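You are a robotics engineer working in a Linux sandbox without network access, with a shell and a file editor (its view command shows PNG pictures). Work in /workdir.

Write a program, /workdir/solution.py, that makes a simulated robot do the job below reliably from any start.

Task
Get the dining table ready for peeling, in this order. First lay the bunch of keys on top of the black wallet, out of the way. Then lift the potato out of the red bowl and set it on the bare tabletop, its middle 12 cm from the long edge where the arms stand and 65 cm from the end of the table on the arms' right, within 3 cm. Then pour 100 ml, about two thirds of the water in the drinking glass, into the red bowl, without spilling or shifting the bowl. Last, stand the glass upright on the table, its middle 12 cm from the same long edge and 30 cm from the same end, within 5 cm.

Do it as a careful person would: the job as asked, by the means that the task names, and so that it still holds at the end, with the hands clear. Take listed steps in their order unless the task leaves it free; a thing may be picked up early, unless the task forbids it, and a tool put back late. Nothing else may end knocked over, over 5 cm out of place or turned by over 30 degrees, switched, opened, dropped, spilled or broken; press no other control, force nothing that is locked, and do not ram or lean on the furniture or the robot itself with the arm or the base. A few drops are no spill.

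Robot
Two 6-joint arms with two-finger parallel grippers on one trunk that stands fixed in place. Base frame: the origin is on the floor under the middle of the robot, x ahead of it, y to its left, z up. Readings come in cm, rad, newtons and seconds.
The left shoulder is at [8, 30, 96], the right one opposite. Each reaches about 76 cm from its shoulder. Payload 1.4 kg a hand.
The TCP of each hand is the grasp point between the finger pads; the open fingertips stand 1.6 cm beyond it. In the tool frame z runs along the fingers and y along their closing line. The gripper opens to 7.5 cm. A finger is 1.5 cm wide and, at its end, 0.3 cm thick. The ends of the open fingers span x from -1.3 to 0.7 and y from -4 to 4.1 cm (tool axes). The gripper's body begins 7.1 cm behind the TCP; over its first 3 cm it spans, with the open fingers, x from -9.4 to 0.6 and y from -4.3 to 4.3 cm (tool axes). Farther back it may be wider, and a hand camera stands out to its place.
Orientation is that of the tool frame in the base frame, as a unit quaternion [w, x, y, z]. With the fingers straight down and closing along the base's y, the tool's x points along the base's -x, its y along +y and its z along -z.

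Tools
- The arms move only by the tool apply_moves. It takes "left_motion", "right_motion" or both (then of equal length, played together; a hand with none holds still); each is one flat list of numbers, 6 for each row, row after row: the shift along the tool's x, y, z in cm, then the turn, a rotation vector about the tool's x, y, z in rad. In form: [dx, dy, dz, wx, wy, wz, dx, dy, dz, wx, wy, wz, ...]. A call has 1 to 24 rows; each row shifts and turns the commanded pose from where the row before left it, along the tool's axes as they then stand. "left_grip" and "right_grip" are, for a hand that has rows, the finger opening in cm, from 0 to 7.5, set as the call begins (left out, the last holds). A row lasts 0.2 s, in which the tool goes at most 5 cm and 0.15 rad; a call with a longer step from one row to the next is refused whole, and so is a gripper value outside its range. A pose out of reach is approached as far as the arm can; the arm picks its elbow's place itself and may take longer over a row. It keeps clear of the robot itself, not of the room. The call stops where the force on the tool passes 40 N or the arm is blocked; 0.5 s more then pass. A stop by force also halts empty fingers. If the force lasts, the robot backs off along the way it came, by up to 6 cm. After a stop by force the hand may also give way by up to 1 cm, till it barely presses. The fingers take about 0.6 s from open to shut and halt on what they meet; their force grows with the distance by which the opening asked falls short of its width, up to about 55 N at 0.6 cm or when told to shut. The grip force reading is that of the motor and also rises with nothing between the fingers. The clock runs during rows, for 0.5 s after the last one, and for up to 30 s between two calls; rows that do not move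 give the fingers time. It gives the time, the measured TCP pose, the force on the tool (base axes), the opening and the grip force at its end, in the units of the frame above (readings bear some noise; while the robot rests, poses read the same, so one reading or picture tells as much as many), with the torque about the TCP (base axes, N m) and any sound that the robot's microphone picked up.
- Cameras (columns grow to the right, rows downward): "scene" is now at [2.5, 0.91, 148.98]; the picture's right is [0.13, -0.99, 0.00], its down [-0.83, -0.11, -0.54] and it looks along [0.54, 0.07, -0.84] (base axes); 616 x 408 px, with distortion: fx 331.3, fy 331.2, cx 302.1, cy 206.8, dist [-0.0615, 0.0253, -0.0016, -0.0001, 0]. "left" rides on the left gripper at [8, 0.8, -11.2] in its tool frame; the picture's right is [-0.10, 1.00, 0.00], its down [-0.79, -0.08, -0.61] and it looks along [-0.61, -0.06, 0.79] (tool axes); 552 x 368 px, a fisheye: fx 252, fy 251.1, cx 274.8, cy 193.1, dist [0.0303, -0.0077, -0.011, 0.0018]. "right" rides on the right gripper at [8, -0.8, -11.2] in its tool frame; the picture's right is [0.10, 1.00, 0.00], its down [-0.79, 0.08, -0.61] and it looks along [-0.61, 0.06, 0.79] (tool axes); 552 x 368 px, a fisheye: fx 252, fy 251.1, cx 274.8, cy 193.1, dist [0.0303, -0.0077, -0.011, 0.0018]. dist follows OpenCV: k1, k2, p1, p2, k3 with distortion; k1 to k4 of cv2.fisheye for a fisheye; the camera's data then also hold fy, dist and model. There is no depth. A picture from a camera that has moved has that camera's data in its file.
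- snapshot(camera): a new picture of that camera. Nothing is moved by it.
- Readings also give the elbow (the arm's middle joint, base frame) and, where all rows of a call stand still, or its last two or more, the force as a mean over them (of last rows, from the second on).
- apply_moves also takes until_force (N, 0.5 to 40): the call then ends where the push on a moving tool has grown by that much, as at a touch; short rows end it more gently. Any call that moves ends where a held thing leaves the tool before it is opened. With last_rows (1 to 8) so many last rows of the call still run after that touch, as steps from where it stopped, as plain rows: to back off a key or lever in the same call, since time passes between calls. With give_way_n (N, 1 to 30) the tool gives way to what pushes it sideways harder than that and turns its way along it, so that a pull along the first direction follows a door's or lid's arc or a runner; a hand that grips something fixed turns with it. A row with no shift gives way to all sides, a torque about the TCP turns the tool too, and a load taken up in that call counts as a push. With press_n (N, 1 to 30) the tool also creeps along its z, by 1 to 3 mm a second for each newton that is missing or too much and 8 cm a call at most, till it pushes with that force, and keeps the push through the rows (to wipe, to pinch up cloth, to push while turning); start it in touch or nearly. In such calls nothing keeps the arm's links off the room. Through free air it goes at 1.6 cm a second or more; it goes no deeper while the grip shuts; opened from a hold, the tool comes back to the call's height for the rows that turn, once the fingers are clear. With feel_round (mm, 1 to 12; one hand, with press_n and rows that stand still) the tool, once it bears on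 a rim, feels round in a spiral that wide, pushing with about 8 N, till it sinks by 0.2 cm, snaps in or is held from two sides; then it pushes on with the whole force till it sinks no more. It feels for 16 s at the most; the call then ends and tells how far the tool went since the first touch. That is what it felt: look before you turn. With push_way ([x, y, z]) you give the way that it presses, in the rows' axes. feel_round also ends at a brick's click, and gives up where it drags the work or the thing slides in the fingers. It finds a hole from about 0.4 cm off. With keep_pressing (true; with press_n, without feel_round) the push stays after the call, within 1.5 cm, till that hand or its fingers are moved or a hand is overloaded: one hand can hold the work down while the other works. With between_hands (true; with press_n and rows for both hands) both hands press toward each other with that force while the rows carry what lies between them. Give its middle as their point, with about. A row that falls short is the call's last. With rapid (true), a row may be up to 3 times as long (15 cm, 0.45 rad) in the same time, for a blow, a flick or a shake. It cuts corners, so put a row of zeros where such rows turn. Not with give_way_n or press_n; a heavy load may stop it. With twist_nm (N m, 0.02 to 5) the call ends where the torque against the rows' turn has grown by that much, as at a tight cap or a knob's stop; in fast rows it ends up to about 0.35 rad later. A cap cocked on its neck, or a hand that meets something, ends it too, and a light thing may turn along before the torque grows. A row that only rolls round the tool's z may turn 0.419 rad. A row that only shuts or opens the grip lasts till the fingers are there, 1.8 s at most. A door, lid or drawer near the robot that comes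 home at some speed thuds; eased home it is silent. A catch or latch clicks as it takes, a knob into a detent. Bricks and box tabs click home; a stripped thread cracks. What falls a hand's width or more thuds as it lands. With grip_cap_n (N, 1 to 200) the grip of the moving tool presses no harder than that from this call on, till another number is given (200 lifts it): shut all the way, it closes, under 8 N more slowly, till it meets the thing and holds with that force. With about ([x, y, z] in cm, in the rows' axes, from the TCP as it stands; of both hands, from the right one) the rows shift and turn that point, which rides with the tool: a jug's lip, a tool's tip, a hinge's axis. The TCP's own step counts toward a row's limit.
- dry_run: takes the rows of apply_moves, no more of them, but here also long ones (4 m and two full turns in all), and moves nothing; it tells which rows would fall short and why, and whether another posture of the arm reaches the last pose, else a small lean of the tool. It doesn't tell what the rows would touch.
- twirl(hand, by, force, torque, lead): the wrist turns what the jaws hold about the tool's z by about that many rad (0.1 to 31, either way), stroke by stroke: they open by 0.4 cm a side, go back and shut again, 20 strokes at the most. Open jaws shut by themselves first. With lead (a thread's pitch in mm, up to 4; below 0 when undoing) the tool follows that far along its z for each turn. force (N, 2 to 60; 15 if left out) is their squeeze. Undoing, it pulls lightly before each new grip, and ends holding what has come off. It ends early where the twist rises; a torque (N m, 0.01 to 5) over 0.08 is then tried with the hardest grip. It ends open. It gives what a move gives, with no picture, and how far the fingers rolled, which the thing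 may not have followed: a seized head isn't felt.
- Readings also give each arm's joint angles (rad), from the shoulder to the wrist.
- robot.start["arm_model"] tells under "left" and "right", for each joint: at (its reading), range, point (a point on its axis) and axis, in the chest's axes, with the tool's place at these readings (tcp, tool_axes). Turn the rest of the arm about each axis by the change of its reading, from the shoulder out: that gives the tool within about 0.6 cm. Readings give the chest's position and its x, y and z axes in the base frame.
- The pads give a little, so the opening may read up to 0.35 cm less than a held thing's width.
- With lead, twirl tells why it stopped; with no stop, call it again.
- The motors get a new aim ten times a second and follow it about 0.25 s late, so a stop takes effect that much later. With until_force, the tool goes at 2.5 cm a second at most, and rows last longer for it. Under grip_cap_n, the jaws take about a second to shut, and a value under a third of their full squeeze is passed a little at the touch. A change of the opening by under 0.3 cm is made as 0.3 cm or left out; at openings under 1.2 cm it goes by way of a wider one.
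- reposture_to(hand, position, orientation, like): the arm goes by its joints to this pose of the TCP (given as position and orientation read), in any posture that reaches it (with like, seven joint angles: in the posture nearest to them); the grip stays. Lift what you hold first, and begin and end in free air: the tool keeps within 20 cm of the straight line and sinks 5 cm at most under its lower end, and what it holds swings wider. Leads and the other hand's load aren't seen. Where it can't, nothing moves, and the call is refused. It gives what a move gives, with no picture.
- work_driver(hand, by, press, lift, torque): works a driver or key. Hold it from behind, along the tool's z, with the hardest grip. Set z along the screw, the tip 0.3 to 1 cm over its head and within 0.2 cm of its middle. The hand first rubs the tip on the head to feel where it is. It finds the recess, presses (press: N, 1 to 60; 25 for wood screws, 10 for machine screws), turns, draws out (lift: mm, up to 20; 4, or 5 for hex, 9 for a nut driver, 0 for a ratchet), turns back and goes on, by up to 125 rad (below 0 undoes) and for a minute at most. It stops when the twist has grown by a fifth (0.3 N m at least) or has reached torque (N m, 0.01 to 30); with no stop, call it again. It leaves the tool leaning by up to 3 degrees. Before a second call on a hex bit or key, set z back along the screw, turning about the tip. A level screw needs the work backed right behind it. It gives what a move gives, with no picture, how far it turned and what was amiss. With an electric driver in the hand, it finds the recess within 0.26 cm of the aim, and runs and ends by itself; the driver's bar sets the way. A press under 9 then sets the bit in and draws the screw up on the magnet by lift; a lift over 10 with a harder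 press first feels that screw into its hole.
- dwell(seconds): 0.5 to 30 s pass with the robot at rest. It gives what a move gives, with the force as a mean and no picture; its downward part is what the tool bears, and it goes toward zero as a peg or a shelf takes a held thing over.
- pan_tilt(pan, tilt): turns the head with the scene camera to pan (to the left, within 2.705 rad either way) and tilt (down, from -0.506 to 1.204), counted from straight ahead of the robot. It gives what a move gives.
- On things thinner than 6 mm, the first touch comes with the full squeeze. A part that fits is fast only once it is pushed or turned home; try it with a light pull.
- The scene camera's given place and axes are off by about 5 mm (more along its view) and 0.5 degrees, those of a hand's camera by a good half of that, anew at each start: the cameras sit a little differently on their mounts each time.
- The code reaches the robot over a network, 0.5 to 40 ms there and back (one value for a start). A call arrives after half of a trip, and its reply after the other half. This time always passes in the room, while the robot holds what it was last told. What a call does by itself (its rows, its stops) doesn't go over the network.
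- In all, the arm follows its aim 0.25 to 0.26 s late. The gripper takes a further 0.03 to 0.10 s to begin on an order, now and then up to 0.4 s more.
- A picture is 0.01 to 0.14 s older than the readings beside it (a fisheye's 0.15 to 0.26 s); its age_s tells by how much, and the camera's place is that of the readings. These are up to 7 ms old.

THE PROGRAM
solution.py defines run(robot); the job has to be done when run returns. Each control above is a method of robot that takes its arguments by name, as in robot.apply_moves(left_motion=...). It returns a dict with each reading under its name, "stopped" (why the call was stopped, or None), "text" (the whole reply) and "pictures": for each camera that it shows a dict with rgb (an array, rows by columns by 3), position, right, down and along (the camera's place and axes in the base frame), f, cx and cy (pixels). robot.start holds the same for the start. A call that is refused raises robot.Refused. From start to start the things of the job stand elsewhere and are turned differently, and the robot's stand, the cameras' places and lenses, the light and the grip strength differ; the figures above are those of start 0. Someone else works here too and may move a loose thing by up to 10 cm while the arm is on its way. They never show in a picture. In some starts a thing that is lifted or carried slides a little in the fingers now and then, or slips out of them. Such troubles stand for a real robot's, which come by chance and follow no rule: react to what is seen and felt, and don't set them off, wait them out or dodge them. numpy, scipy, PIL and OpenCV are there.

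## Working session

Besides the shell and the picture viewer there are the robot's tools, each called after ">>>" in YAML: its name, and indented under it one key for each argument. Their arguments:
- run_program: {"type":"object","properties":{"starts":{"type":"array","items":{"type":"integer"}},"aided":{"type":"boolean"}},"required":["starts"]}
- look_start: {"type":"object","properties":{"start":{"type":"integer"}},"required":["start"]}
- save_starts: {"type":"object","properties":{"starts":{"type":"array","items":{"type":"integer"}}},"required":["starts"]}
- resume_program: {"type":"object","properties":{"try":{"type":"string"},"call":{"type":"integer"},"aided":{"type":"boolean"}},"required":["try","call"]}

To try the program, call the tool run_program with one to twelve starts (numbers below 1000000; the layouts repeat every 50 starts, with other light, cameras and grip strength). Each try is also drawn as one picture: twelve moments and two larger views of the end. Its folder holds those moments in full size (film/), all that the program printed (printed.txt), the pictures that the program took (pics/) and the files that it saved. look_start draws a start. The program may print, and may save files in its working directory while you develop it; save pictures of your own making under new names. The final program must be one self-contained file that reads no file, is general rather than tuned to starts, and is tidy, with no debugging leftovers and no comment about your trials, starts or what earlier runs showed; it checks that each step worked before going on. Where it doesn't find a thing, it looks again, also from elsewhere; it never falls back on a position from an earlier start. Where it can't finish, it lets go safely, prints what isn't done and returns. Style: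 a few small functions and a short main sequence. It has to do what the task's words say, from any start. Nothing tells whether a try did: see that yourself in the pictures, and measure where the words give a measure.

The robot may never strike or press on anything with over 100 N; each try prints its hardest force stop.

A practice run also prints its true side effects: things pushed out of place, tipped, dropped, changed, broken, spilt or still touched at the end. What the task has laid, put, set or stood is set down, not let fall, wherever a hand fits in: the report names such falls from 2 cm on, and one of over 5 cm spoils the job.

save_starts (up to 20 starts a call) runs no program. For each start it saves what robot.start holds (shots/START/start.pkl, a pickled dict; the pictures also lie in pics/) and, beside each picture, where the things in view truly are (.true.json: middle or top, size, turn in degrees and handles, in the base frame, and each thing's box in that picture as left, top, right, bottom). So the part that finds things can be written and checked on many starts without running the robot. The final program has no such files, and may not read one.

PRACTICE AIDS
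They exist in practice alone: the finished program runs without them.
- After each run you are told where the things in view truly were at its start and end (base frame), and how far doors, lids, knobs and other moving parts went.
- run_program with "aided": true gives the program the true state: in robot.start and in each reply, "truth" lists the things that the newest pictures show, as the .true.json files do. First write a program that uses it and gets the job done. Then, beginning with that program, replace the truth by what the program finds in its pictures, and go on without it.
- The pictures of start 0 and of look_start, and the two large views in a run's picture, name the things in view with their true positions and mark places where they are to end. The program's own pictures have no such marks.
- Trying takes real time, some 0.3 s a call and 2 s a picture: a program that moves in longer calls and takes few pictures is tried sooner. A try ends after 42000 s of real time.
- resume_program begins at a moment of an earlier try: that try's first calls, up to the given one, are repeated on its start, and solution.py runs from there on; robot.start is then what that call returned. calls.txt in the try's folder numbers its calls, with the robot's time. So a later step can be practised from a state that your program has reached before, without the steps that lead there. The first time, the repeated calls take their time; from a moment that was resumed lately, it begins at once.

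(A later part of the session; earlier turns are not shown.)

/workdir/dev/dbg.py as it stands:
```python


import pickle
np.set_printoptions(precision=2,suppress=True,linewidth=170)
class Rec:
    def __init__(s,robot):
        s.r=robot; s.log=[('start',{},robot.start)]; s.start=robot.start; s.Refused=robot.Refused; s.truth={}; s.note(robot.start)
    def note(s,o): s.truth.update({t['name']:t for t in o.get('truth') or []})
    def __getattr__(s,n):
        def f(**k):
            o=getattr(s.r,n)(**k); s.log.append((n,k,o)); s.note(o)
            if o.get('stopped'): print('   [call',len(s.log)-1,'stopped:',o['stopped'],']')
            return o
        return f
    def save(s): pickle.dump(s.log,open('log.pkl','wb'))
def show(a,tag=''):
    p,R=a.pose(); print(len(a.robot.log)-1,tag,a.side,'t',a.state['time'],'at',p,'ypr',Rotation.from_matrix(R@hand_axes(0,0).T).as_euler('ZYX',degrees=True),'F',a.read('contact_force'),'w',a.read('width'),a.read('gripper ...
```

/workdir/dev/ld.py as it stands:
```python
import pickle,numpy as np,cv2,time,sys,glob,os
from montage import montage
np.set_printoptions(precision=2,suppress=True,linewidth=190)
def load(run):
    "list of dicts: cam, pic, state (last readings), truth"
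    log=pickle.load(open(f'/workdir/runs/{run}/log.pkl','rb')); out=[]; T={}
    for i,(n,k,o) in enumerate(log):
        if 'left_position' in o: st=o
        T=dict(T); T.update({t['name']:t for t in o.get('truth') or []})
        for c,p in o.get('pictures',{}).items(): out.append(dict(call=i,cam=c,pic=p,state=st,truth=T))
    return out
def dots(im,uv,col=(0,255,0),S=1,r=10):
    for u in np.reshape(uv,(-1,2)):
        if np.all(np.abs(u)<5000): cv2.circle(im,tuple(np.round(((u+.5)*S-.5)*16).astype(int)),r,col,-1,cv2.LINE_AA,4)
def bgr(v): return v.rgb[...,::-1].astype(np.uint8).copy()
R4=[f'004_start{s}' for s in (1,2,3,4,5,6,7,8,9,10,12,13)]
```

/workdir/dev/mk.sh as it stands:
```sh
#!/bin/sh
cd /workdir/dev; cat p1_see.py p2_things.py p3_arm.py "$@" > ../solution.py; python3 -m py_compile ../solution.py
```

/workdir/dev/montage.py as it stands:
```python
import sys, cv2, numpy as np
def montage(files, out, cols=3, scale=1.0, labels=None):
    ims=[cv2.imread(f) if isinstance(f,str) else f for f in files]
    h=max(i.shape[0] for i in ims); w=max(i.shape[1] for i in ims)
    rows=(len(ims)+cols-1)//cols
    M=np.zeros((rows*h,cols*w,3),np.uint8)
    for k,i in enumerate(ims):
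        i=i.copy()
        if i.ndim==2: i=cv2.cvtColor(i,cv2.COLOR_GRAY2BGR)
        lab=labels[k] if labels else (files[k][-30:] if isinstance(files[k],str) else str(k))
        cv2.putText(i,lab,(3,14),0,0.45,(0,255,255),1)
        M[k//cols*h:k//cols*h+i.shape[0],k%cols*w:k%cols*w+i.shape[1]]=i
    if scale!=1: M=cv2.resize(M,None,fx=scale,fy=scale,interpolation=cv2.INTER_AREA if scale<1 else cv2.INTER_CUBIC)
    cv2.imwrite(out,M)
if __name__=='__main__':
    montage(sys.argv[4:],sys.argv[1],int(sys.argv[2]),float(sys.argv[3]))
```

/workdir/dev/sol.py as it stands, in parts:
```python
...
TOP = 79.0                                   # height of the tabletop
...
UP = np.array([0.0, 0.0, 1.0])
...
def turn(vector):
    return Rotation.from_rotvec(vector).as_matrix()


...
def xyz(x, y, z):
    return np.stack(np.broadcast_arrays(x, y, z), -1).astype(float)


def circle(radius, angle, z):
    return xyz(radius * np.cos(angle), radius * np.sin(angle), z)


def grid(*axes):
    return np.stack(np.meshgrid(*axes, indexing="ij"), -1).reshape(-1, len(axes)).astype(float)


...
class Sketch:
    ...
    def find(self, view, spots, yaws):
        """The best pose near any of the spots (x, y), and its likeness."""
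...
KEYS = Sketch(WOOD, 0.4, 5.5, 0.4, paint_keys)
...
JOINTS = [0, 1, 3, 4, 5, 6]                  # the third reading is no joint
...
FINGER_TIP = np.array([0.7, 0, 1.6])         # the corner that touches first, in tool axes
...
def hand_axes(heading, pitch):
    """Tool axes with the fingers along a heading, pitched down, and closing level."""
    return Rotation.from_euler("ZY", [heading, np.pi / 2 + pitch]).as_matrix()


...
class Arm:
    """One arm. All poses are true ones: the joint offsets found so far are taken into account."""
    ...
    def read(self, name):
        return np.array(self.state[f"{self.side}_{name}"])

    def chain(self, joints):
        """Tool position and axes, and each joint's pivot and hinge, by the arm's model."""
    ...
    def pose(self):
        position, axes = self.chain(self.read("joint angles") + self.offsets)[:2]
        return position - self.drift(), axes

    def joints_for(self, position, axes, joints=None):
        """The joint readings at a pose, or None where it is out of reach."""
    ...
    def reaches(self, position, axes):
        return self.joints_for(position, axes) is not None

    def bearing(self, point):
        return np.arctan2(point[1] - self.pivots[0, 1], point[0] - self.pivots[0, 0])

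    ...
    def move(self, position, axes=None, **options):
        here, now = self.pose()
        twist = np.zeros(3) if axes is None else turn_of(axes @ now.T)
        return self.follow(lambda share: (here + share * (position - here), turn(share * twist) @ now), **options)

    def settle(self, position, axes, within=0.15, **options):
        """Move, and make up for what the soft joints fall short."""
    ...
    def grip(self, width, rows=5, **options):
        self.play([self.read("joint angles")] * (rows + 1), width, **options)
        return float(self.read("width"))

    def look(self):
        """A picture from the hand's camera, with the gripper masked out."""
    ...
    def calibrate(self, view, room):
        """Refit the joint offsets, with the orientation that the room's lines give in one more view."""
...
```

```bash
cd /workdir; cut -c1-200 runs/007_start1/printed.txt | head -70; cd dev; python3 -c "
from ld import *
P=load('007_start1')
print(len(P))
montage([p['pic']['rgb'][::-1,::-1,::-1][60:300,130:430].copy() for p in P[5:]],'/tmp/m.png',6,1.0)
"
```

```text
[ 0.09  0.    0.    0.    0.8  -1.59 -2.45] [ 0.31 -0.13 -0.16]
[-0.    0.    0.    0.    0.64 -1.42 -2.37] [ 0.31 -0.13 -0.16]
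== keys [65.51  6.98 79.44  3.21] 183.89482721746688 0.7824641675993461 {'centre': [65.5, 7.4, 79.3], 'yaw': 179.0, 'tilt': 0, 'foot_top_z': [79.0, 79.7]}
delta 180.0
short 1.149188359645052 [65.49  6.98 80.59]
14 down left t 19.0 at [65.62  6.95 80.74] ypr [ 3.81 41.55 -0.21] F [-5.4  2.6  6.1] w 7.47 0.0
15 shut left t 21.3 at [66.35  6.58 81.15] ypr [ 3.19 39.31 -1.43] F [-2.9  1.4  3.4] w 2.35 52.4
16 lift left t 22.9 at [65.17  7.15 82.  ] ypr [ 5.43 43.68  1.94] F [-5.3  2.2 -0.4] w 2.35 52.2
{'centre': [63.9, 8.3, 80.2], 'yaw': 163.0, 'tilt': 6, 'foot_top_z': [79.5, 80.9]}
   [call 19 stopped: stopped in row 6 (left hand): the held thing left the tool; the commanded pose is now the measured one ]
19 carried left t 25.9 at [55.99 13.33 83.67] ypr [ 3.32 41.99 -0.13] F [-0.4 -1.   0.4] w 0.0 40.5
short 0.9550329406596774
== keys [59.35 10.58 79.44  2.95] 169.1404658479319 0.781939968985549 {'centre': [59.3, 10.6, 79.3], 'yaw': 164.0, 'tilt': 0, 'foot_top_z': [79.0, 79.7]}
delta 179.99999999999997
short 1.0098196163649078 [59.33 10.58 80.59]
34 down left t 44.2 at [59.39 10.36 80.6 ] ypr [-11.    41.55  -0.04] F [-3.   0.9  6.7] w 7.49 0.1
35 shut left t 46.5 at [60.11 10.06 81.01] ypr [-11.31  39.3   -0.87] F [-2.9  0.9  3.4] w 2.35 51.8
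36 lift left t 48.1 at [58.64 10.78 81.61] ypr [-10.32  44.53   0.63] F [-2.   1.3 -3.7] w 2.35 52.3
{'centre': [57.5, 12.1, 80.0], 'yaw': 147.0, 'tilt': 8, 'foot_top_z': [79.2, 80.8]}
39 carried left t 51.6 at [55.52 13.59 83.86] ypr [26.17 41.87 -0.75] F [ 0.3  0.9 -3. ] w 2.35 52.0
short 1.4671792893619937
== keys [54.51 13.86 79.44  3.31] 189.51596651504033 0.8075165285335308 {'centre': [54.4, 13.9, 79.3], 'yaw': -175.0, 'tilt': 0, 'foot_top_z': [79.0, 79.7]}
delta 210.00000000000003
short 0.9243648394976134 [54.53 14.23 80.59]
55 down left t 71.3 at [54.54 14.24 80.52] ypr [-20.98  41.9   -0.11] F [-5.   2.7  9.1] w 7.48 0.0
56 shut left t 73.9 at [55.58 13.96 80.97] ypr [-20.56  39.22  -0.01] F [-1.3  0.   4.5] w 0.0 40.1
57 lift left t 75.4 at [54.12 14.39 82.49] ypr [-20.93  43.97  -0.45] F [-0.1 -0.1 -4. ] w 0.0 40.3
{'centre': [56.0, 13.4, 79.3], 'yaw': 166.0, 'tilt': 0, 'foot_top_z': [79.0, 79.7]}
60 carried left t 79.2 at [55.68 13.88 84.79] ypr [19.92 40.95 -1.11] F [-7.   5.2 -0.2] w 0.0 39.8
short 1.4732254202750994
== keys [57.27 10.3  79.38  2.78] 159.1851324803671 0.7512924977922352 {'centre': [57.1, 10.4, 79.3], 'yaw': 155.0, 'tilt': 0, 'foot_top_z': [79.0, 79.7]}
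delta 211.9331310242089
short 1.0591412659807276 [57.49 10.63 80.59]
79 down left t 102.5 at [57.82 10.37 80.65] ypr [-52.58  41.21   0.59] F [0.4 0.7 3.5] w 7.47 0.0
80 shut left t 104.8 at [57.82 10.17 80.64] ypr [-52.82  40.76   0.52] F [-2.3  1.2  4.2] w 4.26 51.3
81 lift left t 106.4 at [56.87 10.67 82.26] ypr [-54.07  43.63  -1.95] F [-0.8  1.1 -2.9] w 4.26 51.8
{'centre': [56.5, 11.2, 80.9], 'yaw': 155.0, 'tilt': 6, 'foot_top_z': [80.2, 81.5]}
84 carried left t 111.4 at [55.59 13.78 84.4 ] ypr [13.47 41.26 -0.7 ] F [-3.2  1.4 -1.6] w 4.25 51.5
short 0.9453821832705387
== keys [55.4  13.81 79.62  3.95] 226.46279088382963 0.8310169793543226 {'centre': [55.5, 13.8, 79.3], 'yaw': -137.0, 'tilt': 0, 'foot_top_z': [79.0, 79.7]}
delta 239.99999999999997
short 0.9413778203778804 [54.7  13.98 80.59]
98 down left t 129.2 at [54.74 13.91 80.53] ypr [-13.68  41.73  -0.2 ] F [-5.4  1.7  7.9] w 7.44 0.1
99 shut left t 131.8 at [55.6  13.58 80.95] ypr [-13.67  39.04  -0.22] F [-1.8  1.2  4.6] w 0.0 40.7
100 lift left t 133.3 at [54.36 14.03 82.47] ypr [-13.25  43.31   0.47] F [-0.5 -0.1 -2.5] w 0.0 40.1
{'centre': [57.2, 12.7, 79.3], 'yaw': -154.0, 'tilt': 0, 'foot_top_z': [79.0, 79.7]}
103 carried left t 136.5 at [55.69 13.87 84.76] ypr [17.15 41.55 -0.64] F [-2.1  2.2 -0.9] w 0.0 39.9
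short 1.2223965499055964
== keys [58.34  9.17 79.57  3.51] 201.0522608827952 0.7544656301324714 {'centre': [58.5, 9.1, 79.3], 'yaw': -164.0, 'tilt': 0, 'foot_top_z': [79.0, 79.7]}
delta 253.80025942663704
short 0.9518949857007186 [57.9   9.74 80.59]
118 down left t 156.5 at [58.05  9.64 80.54] ypr [-52.69  41.7   -0.03] F [-3.1  0.8  3.7] w 7.5 0.0
119 shut left t 158.6 at [58.19  9.55 80.66] ypr [-52.55  41.24   0.06] F [-1.6  1.   3.1] w 4.22 51.5
120 lift left t 160.2 at [57.43  9.78 82.54] ypr [-54.15  43.51  -2.19] F [-0.1  0.2 -2.7] w 4.22 51.7
{'centre': [56.9, 9.0, 81.1], 'yaw': -173.0, 'tilt': 7, 'foot_top_z': [80.4, 81.9]}
   [call 123 stopped: stopped in row 12 (left hand): the held thing left the tool; the commanded pose is now the measured one ]
123 carried left t 164.1 at [56.22 13.09 83.95] ypr [-2.36 41.41  0.03] F [-0.4  1.2 -0.4] w 0.0 37.3
short 1.160779045882606
== keys [58.9  10.34 79.71  4.06] 232.80171576253088 0.8080393037319545 {'centre': [59.3, 10.2, 79.3], 'yaw': -131.0, 'tilt': 0, 'foot_top_z': [79.0, 79.7]}
delta 270.0
short 1.097876083749199 [58.32 10.78 80.59]
138 down left t 183.2 at [58.35 10.69 80.69] ypr [-37.46  41.96  -0.1 ] F [-1.5  0.5  5.5] w 7.5 0.1
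139 shut left t 185.5 at [58.73 10.53 80.69] ypr [-37.17  40.58   0.34] F [-3.9  0.2  4. ] w 0.0 40.3
140 lift left t 187.0 at [57.97 10.86 82.5 ] ypr [-38.11  43.47  -1.17] F [ 2.7 -1.1 -2.6] w 0.0 40.0
{'centre': [59.1, 7.8, 79.3], 'yaw': 153.0, 'tilt': 0, 'foot_top_z': [79.0, 79.7]}
143 carried left t 190.0 at [55.73 14.5  83.76] ypr [-62.18  42.24   0.16] F [ 0.  -0.4 -2.4] w 0.0 40.0
short 0.929936377120157
== keys [59.22  7.54 79.33  2.74] 157.08277165986414 0.711526083548468 {'centre': [59.1, 7.8, 79.3], 'yaw': 153.0, 'tilt': 0, 'foot_top_z': [79.0, 79.7]}
delta 139.83077020370598
short 1.2064431908131468 [59.18  7.05 80.59]
23
```

View /tmp/m.png

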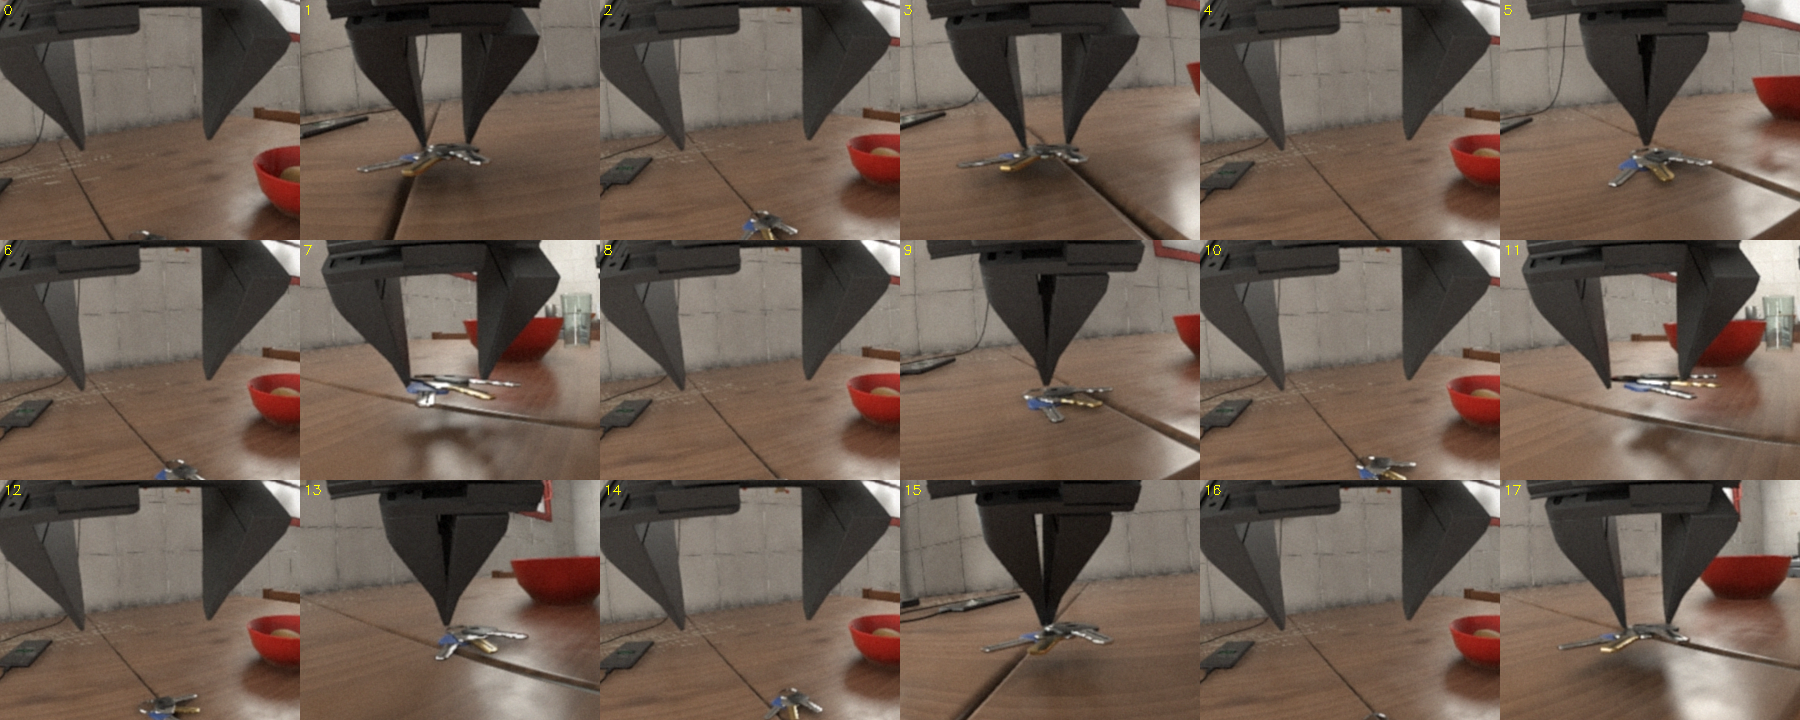

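```bash
cd /workdir/dev
cat > e5.py <<'E'
def run(robot):
    robot=Rec(robot)
    try: main(robot)
    finally: robot.save()
def lower(arm, position, axes):
    arm.settle(position + 1.0 * UP, axes)
    for depth in (.6, 1.2, 2):
        arm.move(position - depth * UP, axes, speed=3)
        short = arm.pose()[0][2] - position[2] + depth
        if short > 0.4:
            return short
def main(robot):
    L,R=Arm(robot,'left'),Arm(robot,'right'); room=np.eye(3); rad=np.radians
    for p,ax in (((36,26,103),hand_axes(0,rad(40))),((38,20,104),hand_axes(rad(-25),rad(50)))):
        L.move(np.array(p,float),ax); L.calibrate(L.look(),room); print(np.degrees(L.offsets),L.mount)
    def T():
        t=robot.truth['bunch of keys']; return t['centre'],t['yaw'],t['tilt']
    def rel():
        t=robot.truth['bunch of keys']; p,A=L.pose(); a=rad(t['yaw']); y=A[:,1]
        return 'tip in keys frame',turn(-a*UP)@(p+A@FINGER_TIP-t['centre']),'delta',round((t['yaw']-np.degrees(np.arctan2(-y[0],y[1])))%360),'tilt',t['tilt']
    k=np.array(T()[0]); home=xyz(55,16,TOP)
    DS=[None,0,20,40,60,75,90,110,135,160]
    for i,dd in enumerate(DS):
        b=L.bearing(k); L.move(k+circle(-6.4,b,13.7),hand_axes(b,rad(45))); v=L.look()
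        f,q=KEYS.find(v,k[:2]+grid(np.arange(-10,10,.7),np.arange(-10,10,.7)),np.radians(np.arange(0,360,20))); print('== keys',f,round(np.degrees(f[3])),round(q,2),*T())
        d=(f[3]-(rad(dd) if dd else 0)-b+np.pi/2)%np.pi-np.pi/2; h=b+np.clip(d,-rad(35),rad(35))
        ax=hand_axes(h,rad(42)); spot=xyz(f[0],f[1],TOP)+circle(-.5,f[3],0); g=spot-ax@FINGER_TIP
        if not L.reaches(g+circle(1,b,-2),ax): h=b; ax=hand_axes(h,rad(42)); g=spot-ax@FINGER_TIP
        L.settle(g+2.5*UP,ax,grip=7.5); print('short %.2f'%lower(L,g,ax),*rel()); show(L,'down')
        L.grip(0,8,grip_cap_n=10); show(L,'shut')
        L.move(L.pose()[0]+4.5*UP,speed=5); show(L,'lift'); L.look(); show(L,'rest'); print(*rel())
        nxt=rad(DS[(i+1)%len(DS)] or 0)
        k=home; b=L.bearing(home); held=np.radians(T()[1])-h
        d=(nxt-held+np.pi/2)%np.pi-np.pi/2; ax=hand_axes(b+np.clip(d,-rad(45),rad(45)),rad(42)); g=home-ax@FINGER_TIP
        L.move(g+3*UP,ax); show(L,'carried'); lower(L,g,ax); L.grip(7.5); L.move(L.pose()[0]+5*UP)
E
./mk.sh dbg.py e5.py
```

```text
(no output)
```

>>> run_program:
  starts: [1,4,7]
  aided: true

```text
start 1: the program ran to its end; ended at 281 s after 207 calls; force stops 0; side effects: none; picture: runs/008_start1/film.png
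truly, at the start (base frame, cm): bunch of keys middle [65.5, 7.4, 79.3], turned 179.0 degrees; wallet middle [51.3, 37.5, 79.9], turned 40.0 degrees; potato middle [61.0, -13.0, 81.7], turned 180.0 degrees; dining table top [87.0, 10.0, 79.0], turned -180.0 degrees; glass middle [53.1, -31.7, 84.5], turned 25.0 degrees; bowl middle [61.0, -13.0, 82.0], turned -180.0 degrees; charging plug middle [79.8, 30.4, 79.4], turned -108.0 degrees
truly, at the end (base frame, cm): bunch of keys middle [55.3, 14.5, 79.3], turned -48.0 degrees; wallet middle [51.3, 37.5, 79.9], turned 40.0 degrees; potato middle [61.0, -13.0, 81.7], turned 180.0 degrees; dining table top [87.0, 10.0, 79.0], turned -180.0 degrees; glass middle [53.1, -31.7, 84.5], turned 25.0 degrees; bowl middle [61.0, -13.0, 82.0], turned -180.0 degrees; charging plug middle [79.8, 30.4, 79.4], turned -108.0 degrees; phone middle [88.4, 27.7, 79.4], turned -108.0 degrees
me [-0.91  0.55  2.24] delta 260 tilt 0
   [call 144 stopped: stopped in row 1 (left hand): the held thing left the tool; the commanded pose is now the measured one ]
144 carried left t 193.9 at [53.99 15.99 83.04] ypr [-12.62  43.74   0.2 ] F [-2.9  1.3 -0.1] w 1.35 0.2
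== keys [53.58 15.28 79.57  4.29] 246 0.84 [53.6, 15.3, 79.3] -118.0 0
short 0.61 tip in keys frame [-0.58  0.04 -0.29] delta 286 tilt 0
157 down left t 211.4 at [53.38 16.3  80.6 ] ypr [-44.33  41.48   0.17] F [-4.2  0.8  3.8] w 7.47 0.0
158 shut left t 215.6 at [53.38 16.14 80.54] ypr [-44.52  41.06   0.28] F [-3.7  0.4  2.7] w 4.39 7.4
159 lift left t 217.1 at [52.55 16.26 82.95] ypr [-46.03  43.17  -1.85] F [-1.7  0.4 -3.2] w 4.39 7.7
161 rest left t 218.1 at [52.55 16.26 82.95] ypr [-46.03  43.17  -1.85] F [ 0.2  0.1 -2.5] w 4.39 8.1
tip in keys frame [-0.89  0.2  -0.35] delta 293 tilt 3
162 carried left t 221.3 at [54.68 16.12 84.86] ypr [ 6.27 40.79 -0.3 ] F [-4.4  2.8  0.1] w 4.39 7.6
== keys [55.74 15.29 79.56  5.22] 299 0.86 [55.8, 15.4, 79.3] -61.0 0
short 0.70 tip in keys frame [-0.01  0.21 -0.19] delta 315 tilt 0
178 down left t 239.7 at [55.26 15.73 80.69] ypr [-16.18  40.8   -0.26] F [-2.7  0.7  4.1] w 7.49 0.1
179 shut left t 244.4 at [55.21 15.74 80.6 ] ypr [-16.18  40.75  -0.26] F [-2.9  0.9  1.7] w 3.8 7.7
180 lift left t 245.9 at [54.25 16.14 82.78] ypr [-16.05  44.3   -0.12] F [ 4.7 -2.5 -4.5] w 3.8 8.3
182 rest left t 247.0 at [54.25 16.14 82.78] ypr [-16.05  44.3   -0.12] F [ 1.6 -0.9 -3.2] w 3.8 7.8
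tip in keys frame [-0.18  0.42 -0.24] delta 315 tilt 3
183 carried left t 248.9 at [54.5  15.99 84.38] ypr [ 8.68 41.02 -0.51] F [ 1.7 -0.3 -1.4] w 3.8 8.1
== keys [55.45 15.14 79.47  5.5 ] 315 0.86 [55.4, 15.2, 79.3] -43.0 0
short 0.61 tip in keys frame [-0.49 -0.08 -0.29] delta 342 tilt 0
197 down left t 265.1 at [54.34 15.79 80.6 ] ypr [-25.24  42.1   -0.17] F [-2.4  0.9  6.7] w 7.49 0.0
198 shut left t 270.6 at [54.96 15.61 80.8 ] ypr [-25.    40.63   0.02] F [-2.8  0.1  3. ] w 2.52 9.3
199 lift left t 272.3 at [53.85 16.   82.91] ypr [-25.5   44.24  -0.89] F [ 1.9 -1.4 -1.7] w 2.33 0.2
201 rest left t 273.3 at [53.88 15.99 82.97] ypr [-25.48  44.13  -0.98] F [ 5.2 -1.4 -3.1] w 0.7 0.0
tip in keys frame [-1.44  0.19  2.06] delta 337 tilt 0
   [call 202 stopped: stopped in row 1 (left hand): the held thing left the tool; the commanded pose is now the measured one ]
202 carried left t 273.7 at [53.87 16.   82.93] ypr [-25.49  44.18  -0.88] F [ 1.5 -0.5 -2.3] w 0.0 0.3

start 4: the program ran to its end; ended at 284 s after 218 calls; force stops 0; side effects: none; picture: runs/008_start4/film.png
truly, at the start (base frame, cm): bunch of keys middle [49.0, 6.7, 79.3], turned 179.0 degrees; wallet middle [56.0, 26.7, 79.9], turned 17.0 degrees; potato middle [61.0, -18.0, 81.7], turned 180.0 degrees; dining table top [87.0, 5.0, 79.0], turned -180.0 degrees; glass middle [53.8, -43.0, 84.5], turned -154.0 degrees; bowl middle [61.0, -18.0, 82.0], turned -180.0 degrees; charging plug middle [79.8, 25.4, 79.4], turned -108.0 degrees
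truly, at the end (base frame, cm): bunch of keys middle [57.4, 15.6, 79.3], turned -15.0 degrees; wallet middle [56.0, 26.7, 79.9], turned 17.0 degrees; potato middle [61.0, -18.0, 81.7], turned 180.0 degrees; dining table top [87.0, 5.0, 79.0], turned -180.0 degrees; glass middle [53.8, -43.0, 84.5], turned -154.0 degrees; bowl middle [61.0, -18.0, 82.0], turned -180.0 degrees; charging plug middle [79.8, 25.4, 79.4], turned -108.0 degrees; phone middle [88.4, 22.7, 79.4], turned -108.0 degrees
8
144 rest left t 189.1 at [53.82 16.   82.73] ypr [-15.09  44.4   -0.11] F [-0.6  0.8 -2.6] w 4.46 13.2
tip in keys frame [-1.37  0.54 -0.09] delta 261 tilt 9
145 carried left t 191.0 at [54.57 15.79 84.84] ypr [11.16 40.86 -1.  ] F [-6.1  2.7 -0.4] w 4.46 13.6
== keys [54.6  14.88 79.69  4.82] 276 0.85 [54.8, 14.7, 79.3] -86.0 0
short 0.60 tip in keys frame [-0.55  0.06 -0.29] delta 288 tilt 0
164 down left t 212.2 at [54.1  15.43 80.59] ypr [-13.66  41.48  -0.14] F [-5.4  1.   3.6] w 7.49 0.1
165 shut left t 216.5 at [54.38 15.36 80.64] ypr [-13.71  40.68   0.07] F [-2.7  0.7  2. ] w 4.39 10.6
166 lift left t 218.0 at [53.77 15.74 83.31] ypr [-13.5   42.91   0.29] F [-1.   0.  -2.9] w 4.39 10.9
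168 rest left t 219.0 at [53.77 15.74 83.31] ypr [-13.5   42.91   0.29] F [-0.1 -0.4 -2.8] w 4.39 11.0
tip in keys frame [-0.91  0.43 -0.19] delta 295 tilt 2
   [call 169 stopped: stopped in row 5 (left hand): the held thing left the tool; the commanded pose is now the measured one ]
169 carried left t 221.4 at [54.74 15.85 84.93] ypr [ 3.44 40.43 -1.04] F [-0.2 -0.3 -0.3] w 1.94 0.1
== keys [55.18 14.74 79.63  5.13] 294 0.85 [55.2, 14.6, 79.3] -66.0 0
short 0.85 tip in keys frame [-0.48  0.26 -0.04] delta 315 tilt 0
184 down left t 238.6 at [54.55 15.41 80.84] ypr [-21.09  41.3    0.22] F [0.5 0.4 2. ] w 7.49 0.1
185 shut left t 243.9 at [54.59 15.31 80.82] ypr [-21.37  41.    -0.29] F [-2.8  0.2  2.6] w 2.48 7.0
186 lift left t 245.9 at [53.96 15.59 83.48] ypr [-21.47  43.34  -0.49] F [ 0.6 -0.3 -2.6] w 2.45 11.5
188 rest left t 246.9 at [53.96 15.59 83.48] ypr [-21.47  43.34  -0.49] F [-0.5  0.  -3.1] w 2.45 11.2
tip in keys frame [-1.8   0.15  0.27] delta 338 tilt 5
189 carried left t 247.9 at [54.49 16.28 83.8 ] ypr [-14.13  41.93  -0.07] F [ 4.7  0.8 -1.4] w 2.45 10.7
== keys [57.07 14.82 79.55  5.64] 323 0.85 [57.0, 14.8, 79.3] -35.0 0
short 0.59 tip in keys frame [-0.24  0.02 -0.31] delta 342 tilt 0
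206 down left t 267.0 at [56.12 15.17 80.58] ypr [-17.32  41.83  -0.01] F [0.  0.2 4. ] w 7.49 0.0
207 shut left t 271.8 at [56.48 15.05 80.78] ypr [-17.3   40.39  -0.2 ] F [-1.   0.5  4.1] w 2.41 11.5
208 lift left t 273.4 at [55.36 15.48 82.8 ] ypr [-17.25  44.    -0.29] F [-0.4 -0.3 -4.1] w 2.41 11.4
210 rest left t 274.4 at [55.36 15.48 82.8 ] ypr [-17.25  44.    -0.29] F [-0.5 -0.4 -2.2] w 2.41 12.2
tip in keys frame [-1.84  0.03  0.19] delta 338 tilt 4
211 carried left t 276.1 at [54.59 16.05 83.76] ypr [ 5.71 41.67  0.1 ] F [ 2.5 -0.7 -4.3] w 2.41 12.0

start 7: the program ran to its end; ended at 295 s after 210 calls; force stops 0; side effects: wallet was pushed out of place; picture: runs/008_start7/film.png
truly, at the start (base frame, cm): bunch of keys middle [51.8, 5.6, 79.3], turned -17.0 degrees; wallet middle [53.4, 24.4, 79.9], turned 139.0 degrees; potato middle [61.0, -18.0, 81.7], turned 180.0 degrees; dining table top [87.0, 5.0, 79.0], turned -180.0 degrees; glass middle [60.4, -51.1, 84.5], turned 86.0 degrees; bowl middle [61.0, -18.0, 82.0], turned -180.0 degrees; charging plug middle [79.8, 25.4, 79.4], turned -108.0 degrees
truly, at the end (base frame, cm): bunch of keys middle [57.4, 15.3, 79.3], turned -15.0 degrees; wallet middle [52.5, 32.4, 79.9], turned 136.0 degrees; potato middle [61.0, -18.0, 81.7], turned 180.0 degrees; dining table top [87.0, 5.0, 79.0], turned -180.0 degrees; glass middle [60.4, -51.1, 84.5], turned 86.0 degrees; bowl middle [61.0, -18.0, 82.0], turned -180.0 degrees; charging plug middle [79.8, 25.4, 79.4], turned -108.0 degrees; phone middle [88.4, 22.7, 79.4], turned -108.0 degrees
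 1.7 -0.6 -3.4] w 2.37 0.1
143 rest left t 203.3 at [49.7  22.83 82.04] ypr [21.15 46.33  3.16] F [ 2.1 -1.  -4. ] w 0.7 0.1
tip in keys frame [-0.64  0.78  1.1 ] delta 316 tilt 0
144 carried left t 207.1 at [54.55 16.32 84.46] ypr [-41.17  40.83   0.81] F [-1.7  0.  -1.1] w 0.0 0.1
== keys [51.5  21.87 79.25  5.81] 333 0.68 [50.5, 22.1, 79.3] -25.0 0
short 0.57 tip in keys frame [ 0.66  0.28 -0.33] delta 316 tilt 0
159 down left t 225.3 at [50.53 21.85 80.56] ypr [18.79 41.86 -0.39] F [-4.5  1.2  6.5] w 7.49 0.2
   [call 160 stopped: stopped in row 4 (left hand): the held thing left the tool; the commanded pose is now the measured one ]
160 shut left t 229.9 at [51.2  21.61 81.03] ypr [17.81 39.89 -2.06] F [-0.3  0.2  0.6] w 2.24 6.7
161 lift left t 231.4 at [50.59 21.9  84.46] ypr [18.83 41.39 -0.56] F [-0.1  0.  -6.3] w 2.24 7.2
163 rest left t 232.5 at [50.57 21.81 84.46] ypr [18.71 41.39 -0.56] F [-0.5  0.4 -3.2] w 2.24 6.9
tip in keys frame [0.07 1.2  0.18] delta 326 tilt 6
164 carried left t 235.4 at [54.58 16.15 84.58] ypr [-26.36  40.92   0.23] F [-5.6  0.6 -0.2] w 2.24 7.1
== keys [54.48 14.71 79.68  5.21] 298 0.85 [54.3, 14.9, 79.3] -61.0 0
short 0.89 tip in keys frame [0.06 0.3  0.  ] delta 316 tilt 0
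179 down left t 252.8 at [53.88 15.2  80.88] ypr [-16.63  41.17  -0.03] F [1.8 0.3 2.1] w 7.49 0.2
180 shut left t 257.3 at [53.93 15.17 80.75] ypr [-16.63  41.    -0.26] F [-1.1 -1.   3.2] w 3.74 8.0
181 lift left t 258.8 at [53.09 15.61 83.24] ypr [-16.48  43.46  -0.2 ] F [-0.3  0.2 -3.6] w 3.74 8.8
183 rest left t 259.9 at [53.13 15.6  83.21] ypr [-16.48  43.46  -0.2 ] F [-0.8 -0.4 -3.6] w 3.74 7.9
tip in keys frame [-0.19  0.67 -0.1 ] delta 316 tilt 2
184 carried left t 261.8 at [54.44 15.61 84.9 ] ypr [ 6.22 40.99 -0.96] F [-3.8  2.9 -1.4] w 3.74 7.7
== keys [55.38 15.06 79.63  5.53] 317 0.85 [55.1, 15.1, 79.3] -41.0 0
short 0.54 tip in keys frame [-0.44  0.11 -0.36] delta 342 tilt 0
200 down left t 279.8 at [54.18 15.75 80.53] ypr [-23.13  42.19  -0.14] F [-2.9  0.5  8.1] w 7.49 0.1
201 shut left t 284.1 at [54.75 15.52 80.74] ypr [-22.84  40.34   0.06] F [-2.3  0.8  3.7] w 2.46 13.3
202 lift left t 285.7 at [53.62 15.87 82.88] ypr [-23.43  44.17  -0.86] F [ 0.  -0.1 -2.7] w 2.43 10.9
204 rest left t 286.7 at [53.67 15.86 82.93] ypr [-23.42  44.12  -0.85] F [-0.9 -0.6 -3.2] w 2.43 12.0
tip in keys frame [-1.71  0.11  0.12] delta 338 tilt 3
205 carried left t 288.9 at [54.43 15.96 84.27] ypr [ 5.05 41.4  -0.63] F [ 0.1  1.4 -1.7] w 2.43 11.6
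```

```bash
cd /workdir
cat > dev/k1.py <<'E'
import re,sys
for r in sys.argv[1:]:
    print(r); t=open(f'/workdir/runs/{r}/printed.txt').read()
    for b in t.split('== keys')[1:]:
        tips=re.findall(r'tip in keys frame (\[.*?\]) delta (\d+) tilt (\d+)',b)
        w=lambda k:(re.search(k+r' left.*? at (\[.*?\]).* w (\S+) (\S+)',b) or [0,'[0 0 0]','-','-'])
        z=lambda k:float(w(k)[1].strip('[]').split()[2])
        print('  before',*tips[0][:2],'rise %.2f'%(z('shut')-z('down')),'w',w('shut')[2],w('shut')[3],w('rest')[2],w('carried')[2],'after',*tips[-1],'LEFT' if 'left the tool' in b else '')
E
python3 dev/k1.py 008_start1 008_start4 008_start7
```

```text
008_start1
  before [-0.67  0.55 -0.12] 175 rise 0.18 w 2.66 8.1 2.65 0.47 after [-1.89  0.5   0.19] 165 4 LEFT
  before [-0.69 -0.11 -0.12] 174 rise 0.41 w 2.44 12.2 0.0 0.0 after [-1.96  0.13  2.06] 154 0 LEFT
  before [-0.68 -0.05 -0.18] 194 rise 0.01 w 4.31 12.8 4.31 4.31 after [-1.05  0.72 -0.15] 204 4 
  before [-0.7   0.1  -0.19] 213 rise 0.01 w 4.21 7.9 0.0 0.0 after [-0.22  0.01  2.03] 208 0 LEFT
  before [-0.39 -0.03 -0.31] 237 rise 0.00 w 4.35 8.5 4.32 4.32 after [-0.97 -0.1  -0.12] 240 5 
  before [-0.52 -0.1  -0.36] 251 rise 0.06 w 4.35 12.1 4.35 4.35 after [-0.9   0.05 -0.25] 244 7 
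  before [-0.41  0.31 -0.04] 266 rise -0.18 w 4.46 8.7 2.85 1.35 after [-0.91  0.55  2.24] 260 0 LEFT
  before [-0.58  0.04 -0.29] 286 rise -0.06 w 4.39 7.4 4.39 4.39 after [-0.89  0.2  -0.35] 293 3 
  before [-0.01  0.21 -0.19] 315 rise -0.09 w 3.8 7.7 3.8 3.8 after [-0.18  0.42 -0.24] 315 3 
  before [-0.49 -0.08 -0.29] 342 rise 0.20 w 2.52 9.3 0.7 0.0 after [-1.44  0.19  2.06] 337 0 LEFT
008_start4
  before [-0.75  0.13 -0.24] 177 rise 0.21 w 2.48 12.6 2.45 2.45 after [-2.78 -0.07  0.09] 163 2 
  before [-1.36 -0.09  0.06] 175 rise -0.32 w 2.45 13.6 2.45 2.45 after [-2.82 -0.25  0.18] 164 3 
  before [-0.66 -0.15 -0.36] 196 rise 0.09 w 4.32 12.1 4.32 4.32 after [-1.32  0.62 -0.1 ] 208 4 
  before [-0.96  0.09 -0.34] 215 rise 0.01 w 4.36 9.2 4.36 2.41 after [-1.17  0.48 -0.27] 204 6 LEFT
  before [-0.91  0.29 -0.06] 238 rise -0.18 w 4.32 6.1 4.28 4.28 after [-1.12 -0.17 -0.16] 240 7 
  before [-0.58  0.08 -0.29] 251 rise 0.02 w 4.36 9.5 4.36 4.32 after [-1.04  0.1  -0.22] 245 8 
  before [-0.59  0.24 -0.04] 266 rise -0.14 w 4.46 14.1 4.46 4.46 after [-1.37  0.54 -0.09] 261 9 
  before [-0.55  0.06 -0.29] 288 rise 0.05 w 4.39 10.6 4.39 1.94 after [-0.91  0.43 -0.19] 295 2 LEFT
  before [-0.48  0.26 -0.04] 315 rise -0.02 w 2.48 7.0 2.45 2.45 after [-1.8   0.15  0.27] 338 5 
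  before [-0.24  0.02 -0.31] 342 rise 0.20 w 2.41 11.5 2.41 2.41 after [-1.84  0.03  0.19] 338 4 
008_start7
  before [ 0.14 -0.2  -0.13] 4 rise -0.04 w 4.32 8.4 4.32 4.32 after [-0.52  0.23 -0.02] 25 3 
  before [ 0.66 -0.05 -0.05] 2 rise 0.54 w 2.56 0.1 0.0 0.0 after [0.05 0.31 3.54] 358 0 LEFT
  before [-0.43  0.25 -0.3 ] 3 rise -0.02 w 4.32 8.6 4.32 4.32 after [-0.69  0.43 -0.08] 25 2 
  before [ 0.35 -0.65 -0.28] 43 rise 0.31 w 0.0 43.1 0.0 0.0 after [ 1.39 -1.23  2.11] 22 0 
  before [ 0.2  -0.27 -0.38] 60 rise 0.06 w 3.49 9.0 0.0 0.0 after [ 0.12 -0.2   1.5 ] 50 0 LEFT
  before [ 0.46 -0.23 -0.26] 58 rise 0.24 w 0.35 0.1 0.0 0.0 after [ 0.8  -1.26  2.68] 15 0 
  before [ 0.37  0.48 -0.41] 305 rise -0.04 w 3.74 7.3 0.7 0.0 after [-0.64  0.78  1.1 ] 316 0 
  before [ 0.66  0.28 -0.33] 316 rise 0.47 w 2.24 6.7 2.24 2.24 after [0.07 1.2  0.18] 326 6 LEFT
  before [0.06 0.3  0.  ] 316 rise -0.13 w 3.74 8.0 3.74 3.74 after [-0.19  0.67 -0.1 ] 316 2 
  before [-0.44  0.11 -0.36] 342 rise 0.21 w 2.46 13.3 2.43 2.43 after [-1.71  0.11  0.12] 338 3 
```

```bash
cd /workdir/dev; cat > b3.py <<'E'
from ld import *; from sol import *
class F: pass
def lags(run,side='left'):
    log=pickle.load(open(f'/workdir/runs/{run}/log.pkl','rb')); f=F(); f.start=log[0][2]; A=Arm(f,side)
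    q=np.array(f.start[side+'_joint angles']); qc=A.home.copy(); p,R=A.chain(qc)[:2]; out=[]
    for i,(n,k,o) in enumerate(log):
        if n!='apply_moves' or side+'_motion' not in k: continue
        prev=qc.copy()
        for r in np.reshape(k[side+'_motion'],(-1,6)): p=p+R@r[:3]; R=R@turn(r[3:])
        q=np.array(o[side+'_joint angles'])
        if o['stopped']: p,R=A.chain(q)[:2]
        qc=A.joints_for(p,R,q)
        if qc is None: qc=prev; continue
        out.append((i,np.degrees(qc-prev)[JOINTS],np.degrees(q-qc)[JOINTS],A.chain(q)[0],A.chain(q)[0]-p,o['stopped'],o[side+'_width']))
    return out
if __name__=='__main__':
    for i,d,e,p,dp,s,w in lags('008_start4')[:48]: print(i,'step',d,'lag',e,'z %.1f'%p[2],dp,'S' if s else '',w)
E
python3 b3.py | cut -c1-170
```

```text
1 step [ 10.92 -54.27  32.5  -27.38   8.11   7.48] lag [-0.24  0.56 -0.47  0.62 -0.15 -0.25] z 102.9 [ 0.01  0.1  -0.11]  7.49
4 step [  4.39  13.41 -16.56  10.22 -14.42 -12.62] lag [-0.51 -0.65  0.96 -0.49 -0.17 -0.01] z 104.6 [-0.13  0.29 -0.17]  7.49
7 step [ 13.58  19.42   9.97 -33.53   5.91   7.19] lag [-0.39 -0.48 -0.18  0.22 -0.35 -0.44] z 94.1 [0.13 0.18 0.4 ]  7.49
10 step [  7.1   26.42  -9.12 -13.19  27.49  28.23] lag [-0.32 -0.31  0.63 -0.4  -0.34 -0.54] z 83.3 [-0.05  0.3  -0.04]  7.49
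11 step [ 0.02 -0.28 -0.39  0.22  0.11  0.06] lag [-0.23 -0.04  0.22 -0.22 -0.34 -0.19] z 83.6 [ 0.02  0.13 -0.07]  7.49
12 step [-0.09 -0.27  0.41 -0.18 -0.   -0.34] lag [-0.14  0.18 -0.19  0.19 -0.33  0.15] z 83.6 [ 0.03  0.   -0.11]  7.49
13 step [-0.1   1.84  1.26 -3.33 -0.01 -0.35] lag [-0.04 -0.57 -0.42  0.54 -0.26  0.39] z 82.8 [ 0.16 -0.19  0.57]  7.49
14 step [-0.09  0.77  0.22 -0.35 -0.06 -0.23] lag [ 0.05 -0.54  0.17 -0.14 -0.09  0.1 ] z 82.0 [ 0.03 -0.11  0.37]  7.49
15 step [-0.09 -0.04 -0.57  0.68 -0.17  0.29] lag [ 0.14 -0.5   0.51 -0.54  0.08 -0.07] z 82.0 [-0.06 -0.07  0.24]  7.49
16 step [-0.09 -0.04 -0.35  0.4  -0.17  0.17] lag [ 0.12 -0.46  0.69 -0.71  0.14 -0.25] z 82.1 [-0.1   0.02  0.15]  7.49
17 step [ 0.03  2.27  0.53 -2.84 -0.05  0.18] lag [ 0.02 -1.35  0.16  0.93  0.2  -0.43] z 81.2 [-0.04  0.11  0.82]  7.49
18 step [-0. -0. -0.  0. -0.  0.] lag [ 0.08 -0.72 -0.47 -0.67  0.54  0.09] z 81.5 [ 0.6  -0.34  1.05]  2.48
19 step [-0.04 -5.9  -2.9   8.79 -0.03 -0.03] lag [ 0.06  0.94  0.72 -0.47  0.22  0.  ] z 83.8 [-0.37  0.28 -1.06]  2.45
22 step [-15.76  -0.59   2.53  -8.49 -12.6  -13.77] lag [ 0.12  0.96  0.03  0.52 -0.06  0.2 ] z 84.3 [-0.39 -0.01 -0.96]  2.45
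23 step [-0.14  2.71  1.8  -5.    0.43 -0.52] lag [ 0.26 -0.55 -0.45  1.11 -0.21  0.31] z 83.6 [-0.04 -0.32  0.44]  2.45
24 step [-0.14  1.51  0.49 -0.6   0.16 -0.11] lag [ 0.06 -0.28 -0.25  0.44 -0.25  0.02] z 82.1 [ 0.05 -0.15  0.26]  2.45
25 step [ 0.22 -0.3  -0.15  0.65  0.05  0.29] lag [ 0.19 -0.1  -0.05 -0.15 -0.07  0.02] z 82.1 [ 0.05 -0.22  0.15]  2.45
26 step [-0.13  2.23  0.42 -2.46 -0.19  0.  ] lag [ 0.21 -1.13  0.16 -0.16  0.   -0.1 ] z 81.4 [ 0.18 -0.25  0.89]  2.45
27 step [-0. -0.  0. -0. -0. -0.] lag [ 0.09 -1.18  0.16 -0.16  0.   -0.1 ] z 81.4 [ 0.22 -0.16  0.94]  7.49
28 step [-0.01 -6.9  -2.95  9.84 -0.01 -0.01] lag [-0.07  0.68  0.7  -0.89  0.01 -0.09] z 84.7 [-0.21  0.15 -0.76]  7.49
29 step [ -3.8  -19.71   4.2   15.86 -15.2  -13.93] lag [ 0.12  0.74 -0.01 -0.25  0.43  0.03] z 93.6 [ 0.06  0.01 -0.48]  7.49
32 step [  0.89  17.48   4.06 -24.44   3.08   3.  ] lag [-0.36 -0.76 -0.29  0.87 -0.7  -0.33] z 84.8 [0.08 0.11 0.55]  7.49
33 step [ 0.27  1.58  0.12 -1.03  1.04  0.29] lag [-0.34 -0.67 -0.06  0.41 -0.43 -0.11] z 83.7 [0.1  0.15 0.47]  7.49
34 step [-0.02  2.23  0.56 -2.65 -0.27 -0.23] lag [-0.04 -0.5  -0.22  0.37  0.08  0.12] z 82.2 [0.15 0.   0.44]  7.49
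35 step [-0.3  -0.19  0.19  0.03 -0.49 -0.23] lag [ 0.09 -0.31 -0.36  0.23  0.06  0.24] z 82.2 [ 0.2  -0.14  0.4 ]  7.49
36 step [-0.13 -0.19  0.13  0.14  0.02 -0.12] lag [-0.01 -0.12 -0.37  0.09 -0.08  0.24] z 82.2 [ 0.22 -0.1   0.29]  7.49
37 step [ 0.09  2.45  0.64 -3.12  0.13 -0.  ] lag [ 0.12 -1.14 -0.5  -0.17 -0.09  0.24] z 81.6 [ 0.61 -0.34  1.26]  7.49
38 step [ 0.  0. -0.  0.  0.  0.] lag [ 0.12 -0.62 -0.1  -1.37 -0.09  0.07] z 81.3 [ 0.61 -0.33  0.94]  2.45
39 step [ 0.01 -6.77 -2.69  9.46  0.01  0.01] lag [ 0.11  0.93  0.36 -0.17 -0.1   0.06] z 83.9 [-0.37 -0.02 -0.92]  2.45
42 step [  7.21   7.7  -14.91  15.37  28.52  30.76] lag [-0.33 -0.58  0.48  0.1  -0.72 -0.44] z 85.2 [-0.15  0.2   0.12]  2.45
43 step [ 0.44  4.    1.01 -3.83  0.39  0.6 ] lag [-0.03 -0.68  0.17  0.09 -0.42 -0.02] z 82.4 [ 0.01 -0.1   0.42]  2.45
44 step [-0.28  0.06  0.42 -0.06 -0.28 -0.42] lag [ 0.02 -0.62  0.09 -0.02 -0.14  0.29] z 82.2 [ 0.09 -0.12  0.47]  2.45
45 step [-0.06  2.11  0.79 -2.77 -0.28 -0.32] lag [ 0.07 -1.24 -0.42  0.63  0.37  0.49] z 81.2 [ 0.36 -0.15  1.17]  2.45
46 step [-0. -0.  0. -0. -0. -0.] lag [ 0.07 -1.36 -0.42  0.63  0.37  0.49] z 81.3 [ 0.38 -0.16  1.27]  7.49
47 step [-0.   -6.14 -3.18  9.32 -0.   -0.  ] lag [ 0.19  1.   -0.16  0.19  0.14  0.2 ] z 84.3 [-0.19 -0.06 -0.77]  7.49
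48 step [ -8.48 -24.8   13.78   2.73 -32.16 -33.57] lag [ 0.25  0.71 -0.25 -0.59  0.33  0.38] z 93.8 [ 0.25 -0.21 -0.21]  7.49
51 step [  1.98  17.89   3.72 -23.48   3.68   3.09] lag [-0.02 -0.16 -0.07 -0.03  0.02 -0.08] z 84.1 [ 0.09 -0.    0.18]  7.49
52 step [ 0.23  0.99 -0.56 -0.28  0.29  0.42] lag [-0.07 -0.41  0.49 -0.04 -0.1  -0.32] z 83.6 [-0.18  0.12  0.05]  7.49
53 step [ 0.05  0.24 -0.57  0.03  0.12  0.24] lag [-0.13 -0.31  0.66 -0.19 -0.21 -0.28] z 83.6 [-0.25  0.15 -0.1 ]  7.49
54 step [ 0.06 -0.1  -0.17  0.14  0.12 -0.04] lag [-0.07 -0.21  0.54 -0.33 -0.21 -0.12] z 83.8 [-0.17  0.06 -0.07]  7.49
55 step [-0.06  2.21  0.91 -2.95  0.   -0.16] lag [-0.12 -0.53 -0.36  0.05 -0.33  0.03] z 83.0 [ 0.32 -0.1   0.63]  7.49
56 step [ 0.06  0.34  0.9  -0.39  0.12 -0.15] lag [-0.18 -0.58 -0.35  0.1  -0.1   0.07] z 82.3 [0.35 0.01 0.64]  7.49
57 step [ 0.05  2.69  0.61 -3.31 -0.23 -0.04] lag [-0.23 -1.37 -0.39  0.54 -0.1   0.06] z 81.2 [0.47 0.02 1.18]  7.49
58 step [ 0. -0.  0.  0. -0.  0.] lag [-0.12 -1.14 -0.39 -0.49  0.01  0.06] z 81.3 [ 0.71 -0.13  1.27]  4.32
59 step [ 0.   -6.85 -2.58  9.43  0.    0.  ] lag [-0.29  1.01  0.53 -0.   -0.11  0.05] z 83.4 [-0.45  0.37 -1.12]  4.32
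62 step [ 1.17  2.92 -5.69  1.39  7.51  6.91] lag [-0.49 -0.26  0.49 -0.08 -0.91 -0.38] z 85.3 [-0.14  0.25 -0.09]  4.32
63 step [ 0.23  4.12  0.98 -3.81  0.77  0.46] lag [-0.49 -0.54 -0.2   0.53 -0.87 -0.44] z 82.7 [0.14 0.17 0.41]  4.32
64 step [ 0.03  0.29  0.72 -0.64 -0.01  0.07] lag [-0.34 -0.66 -0.    0.37 -0.24 -0.52] z 82.3 [0.11 0.25 0.45]  4.32
```

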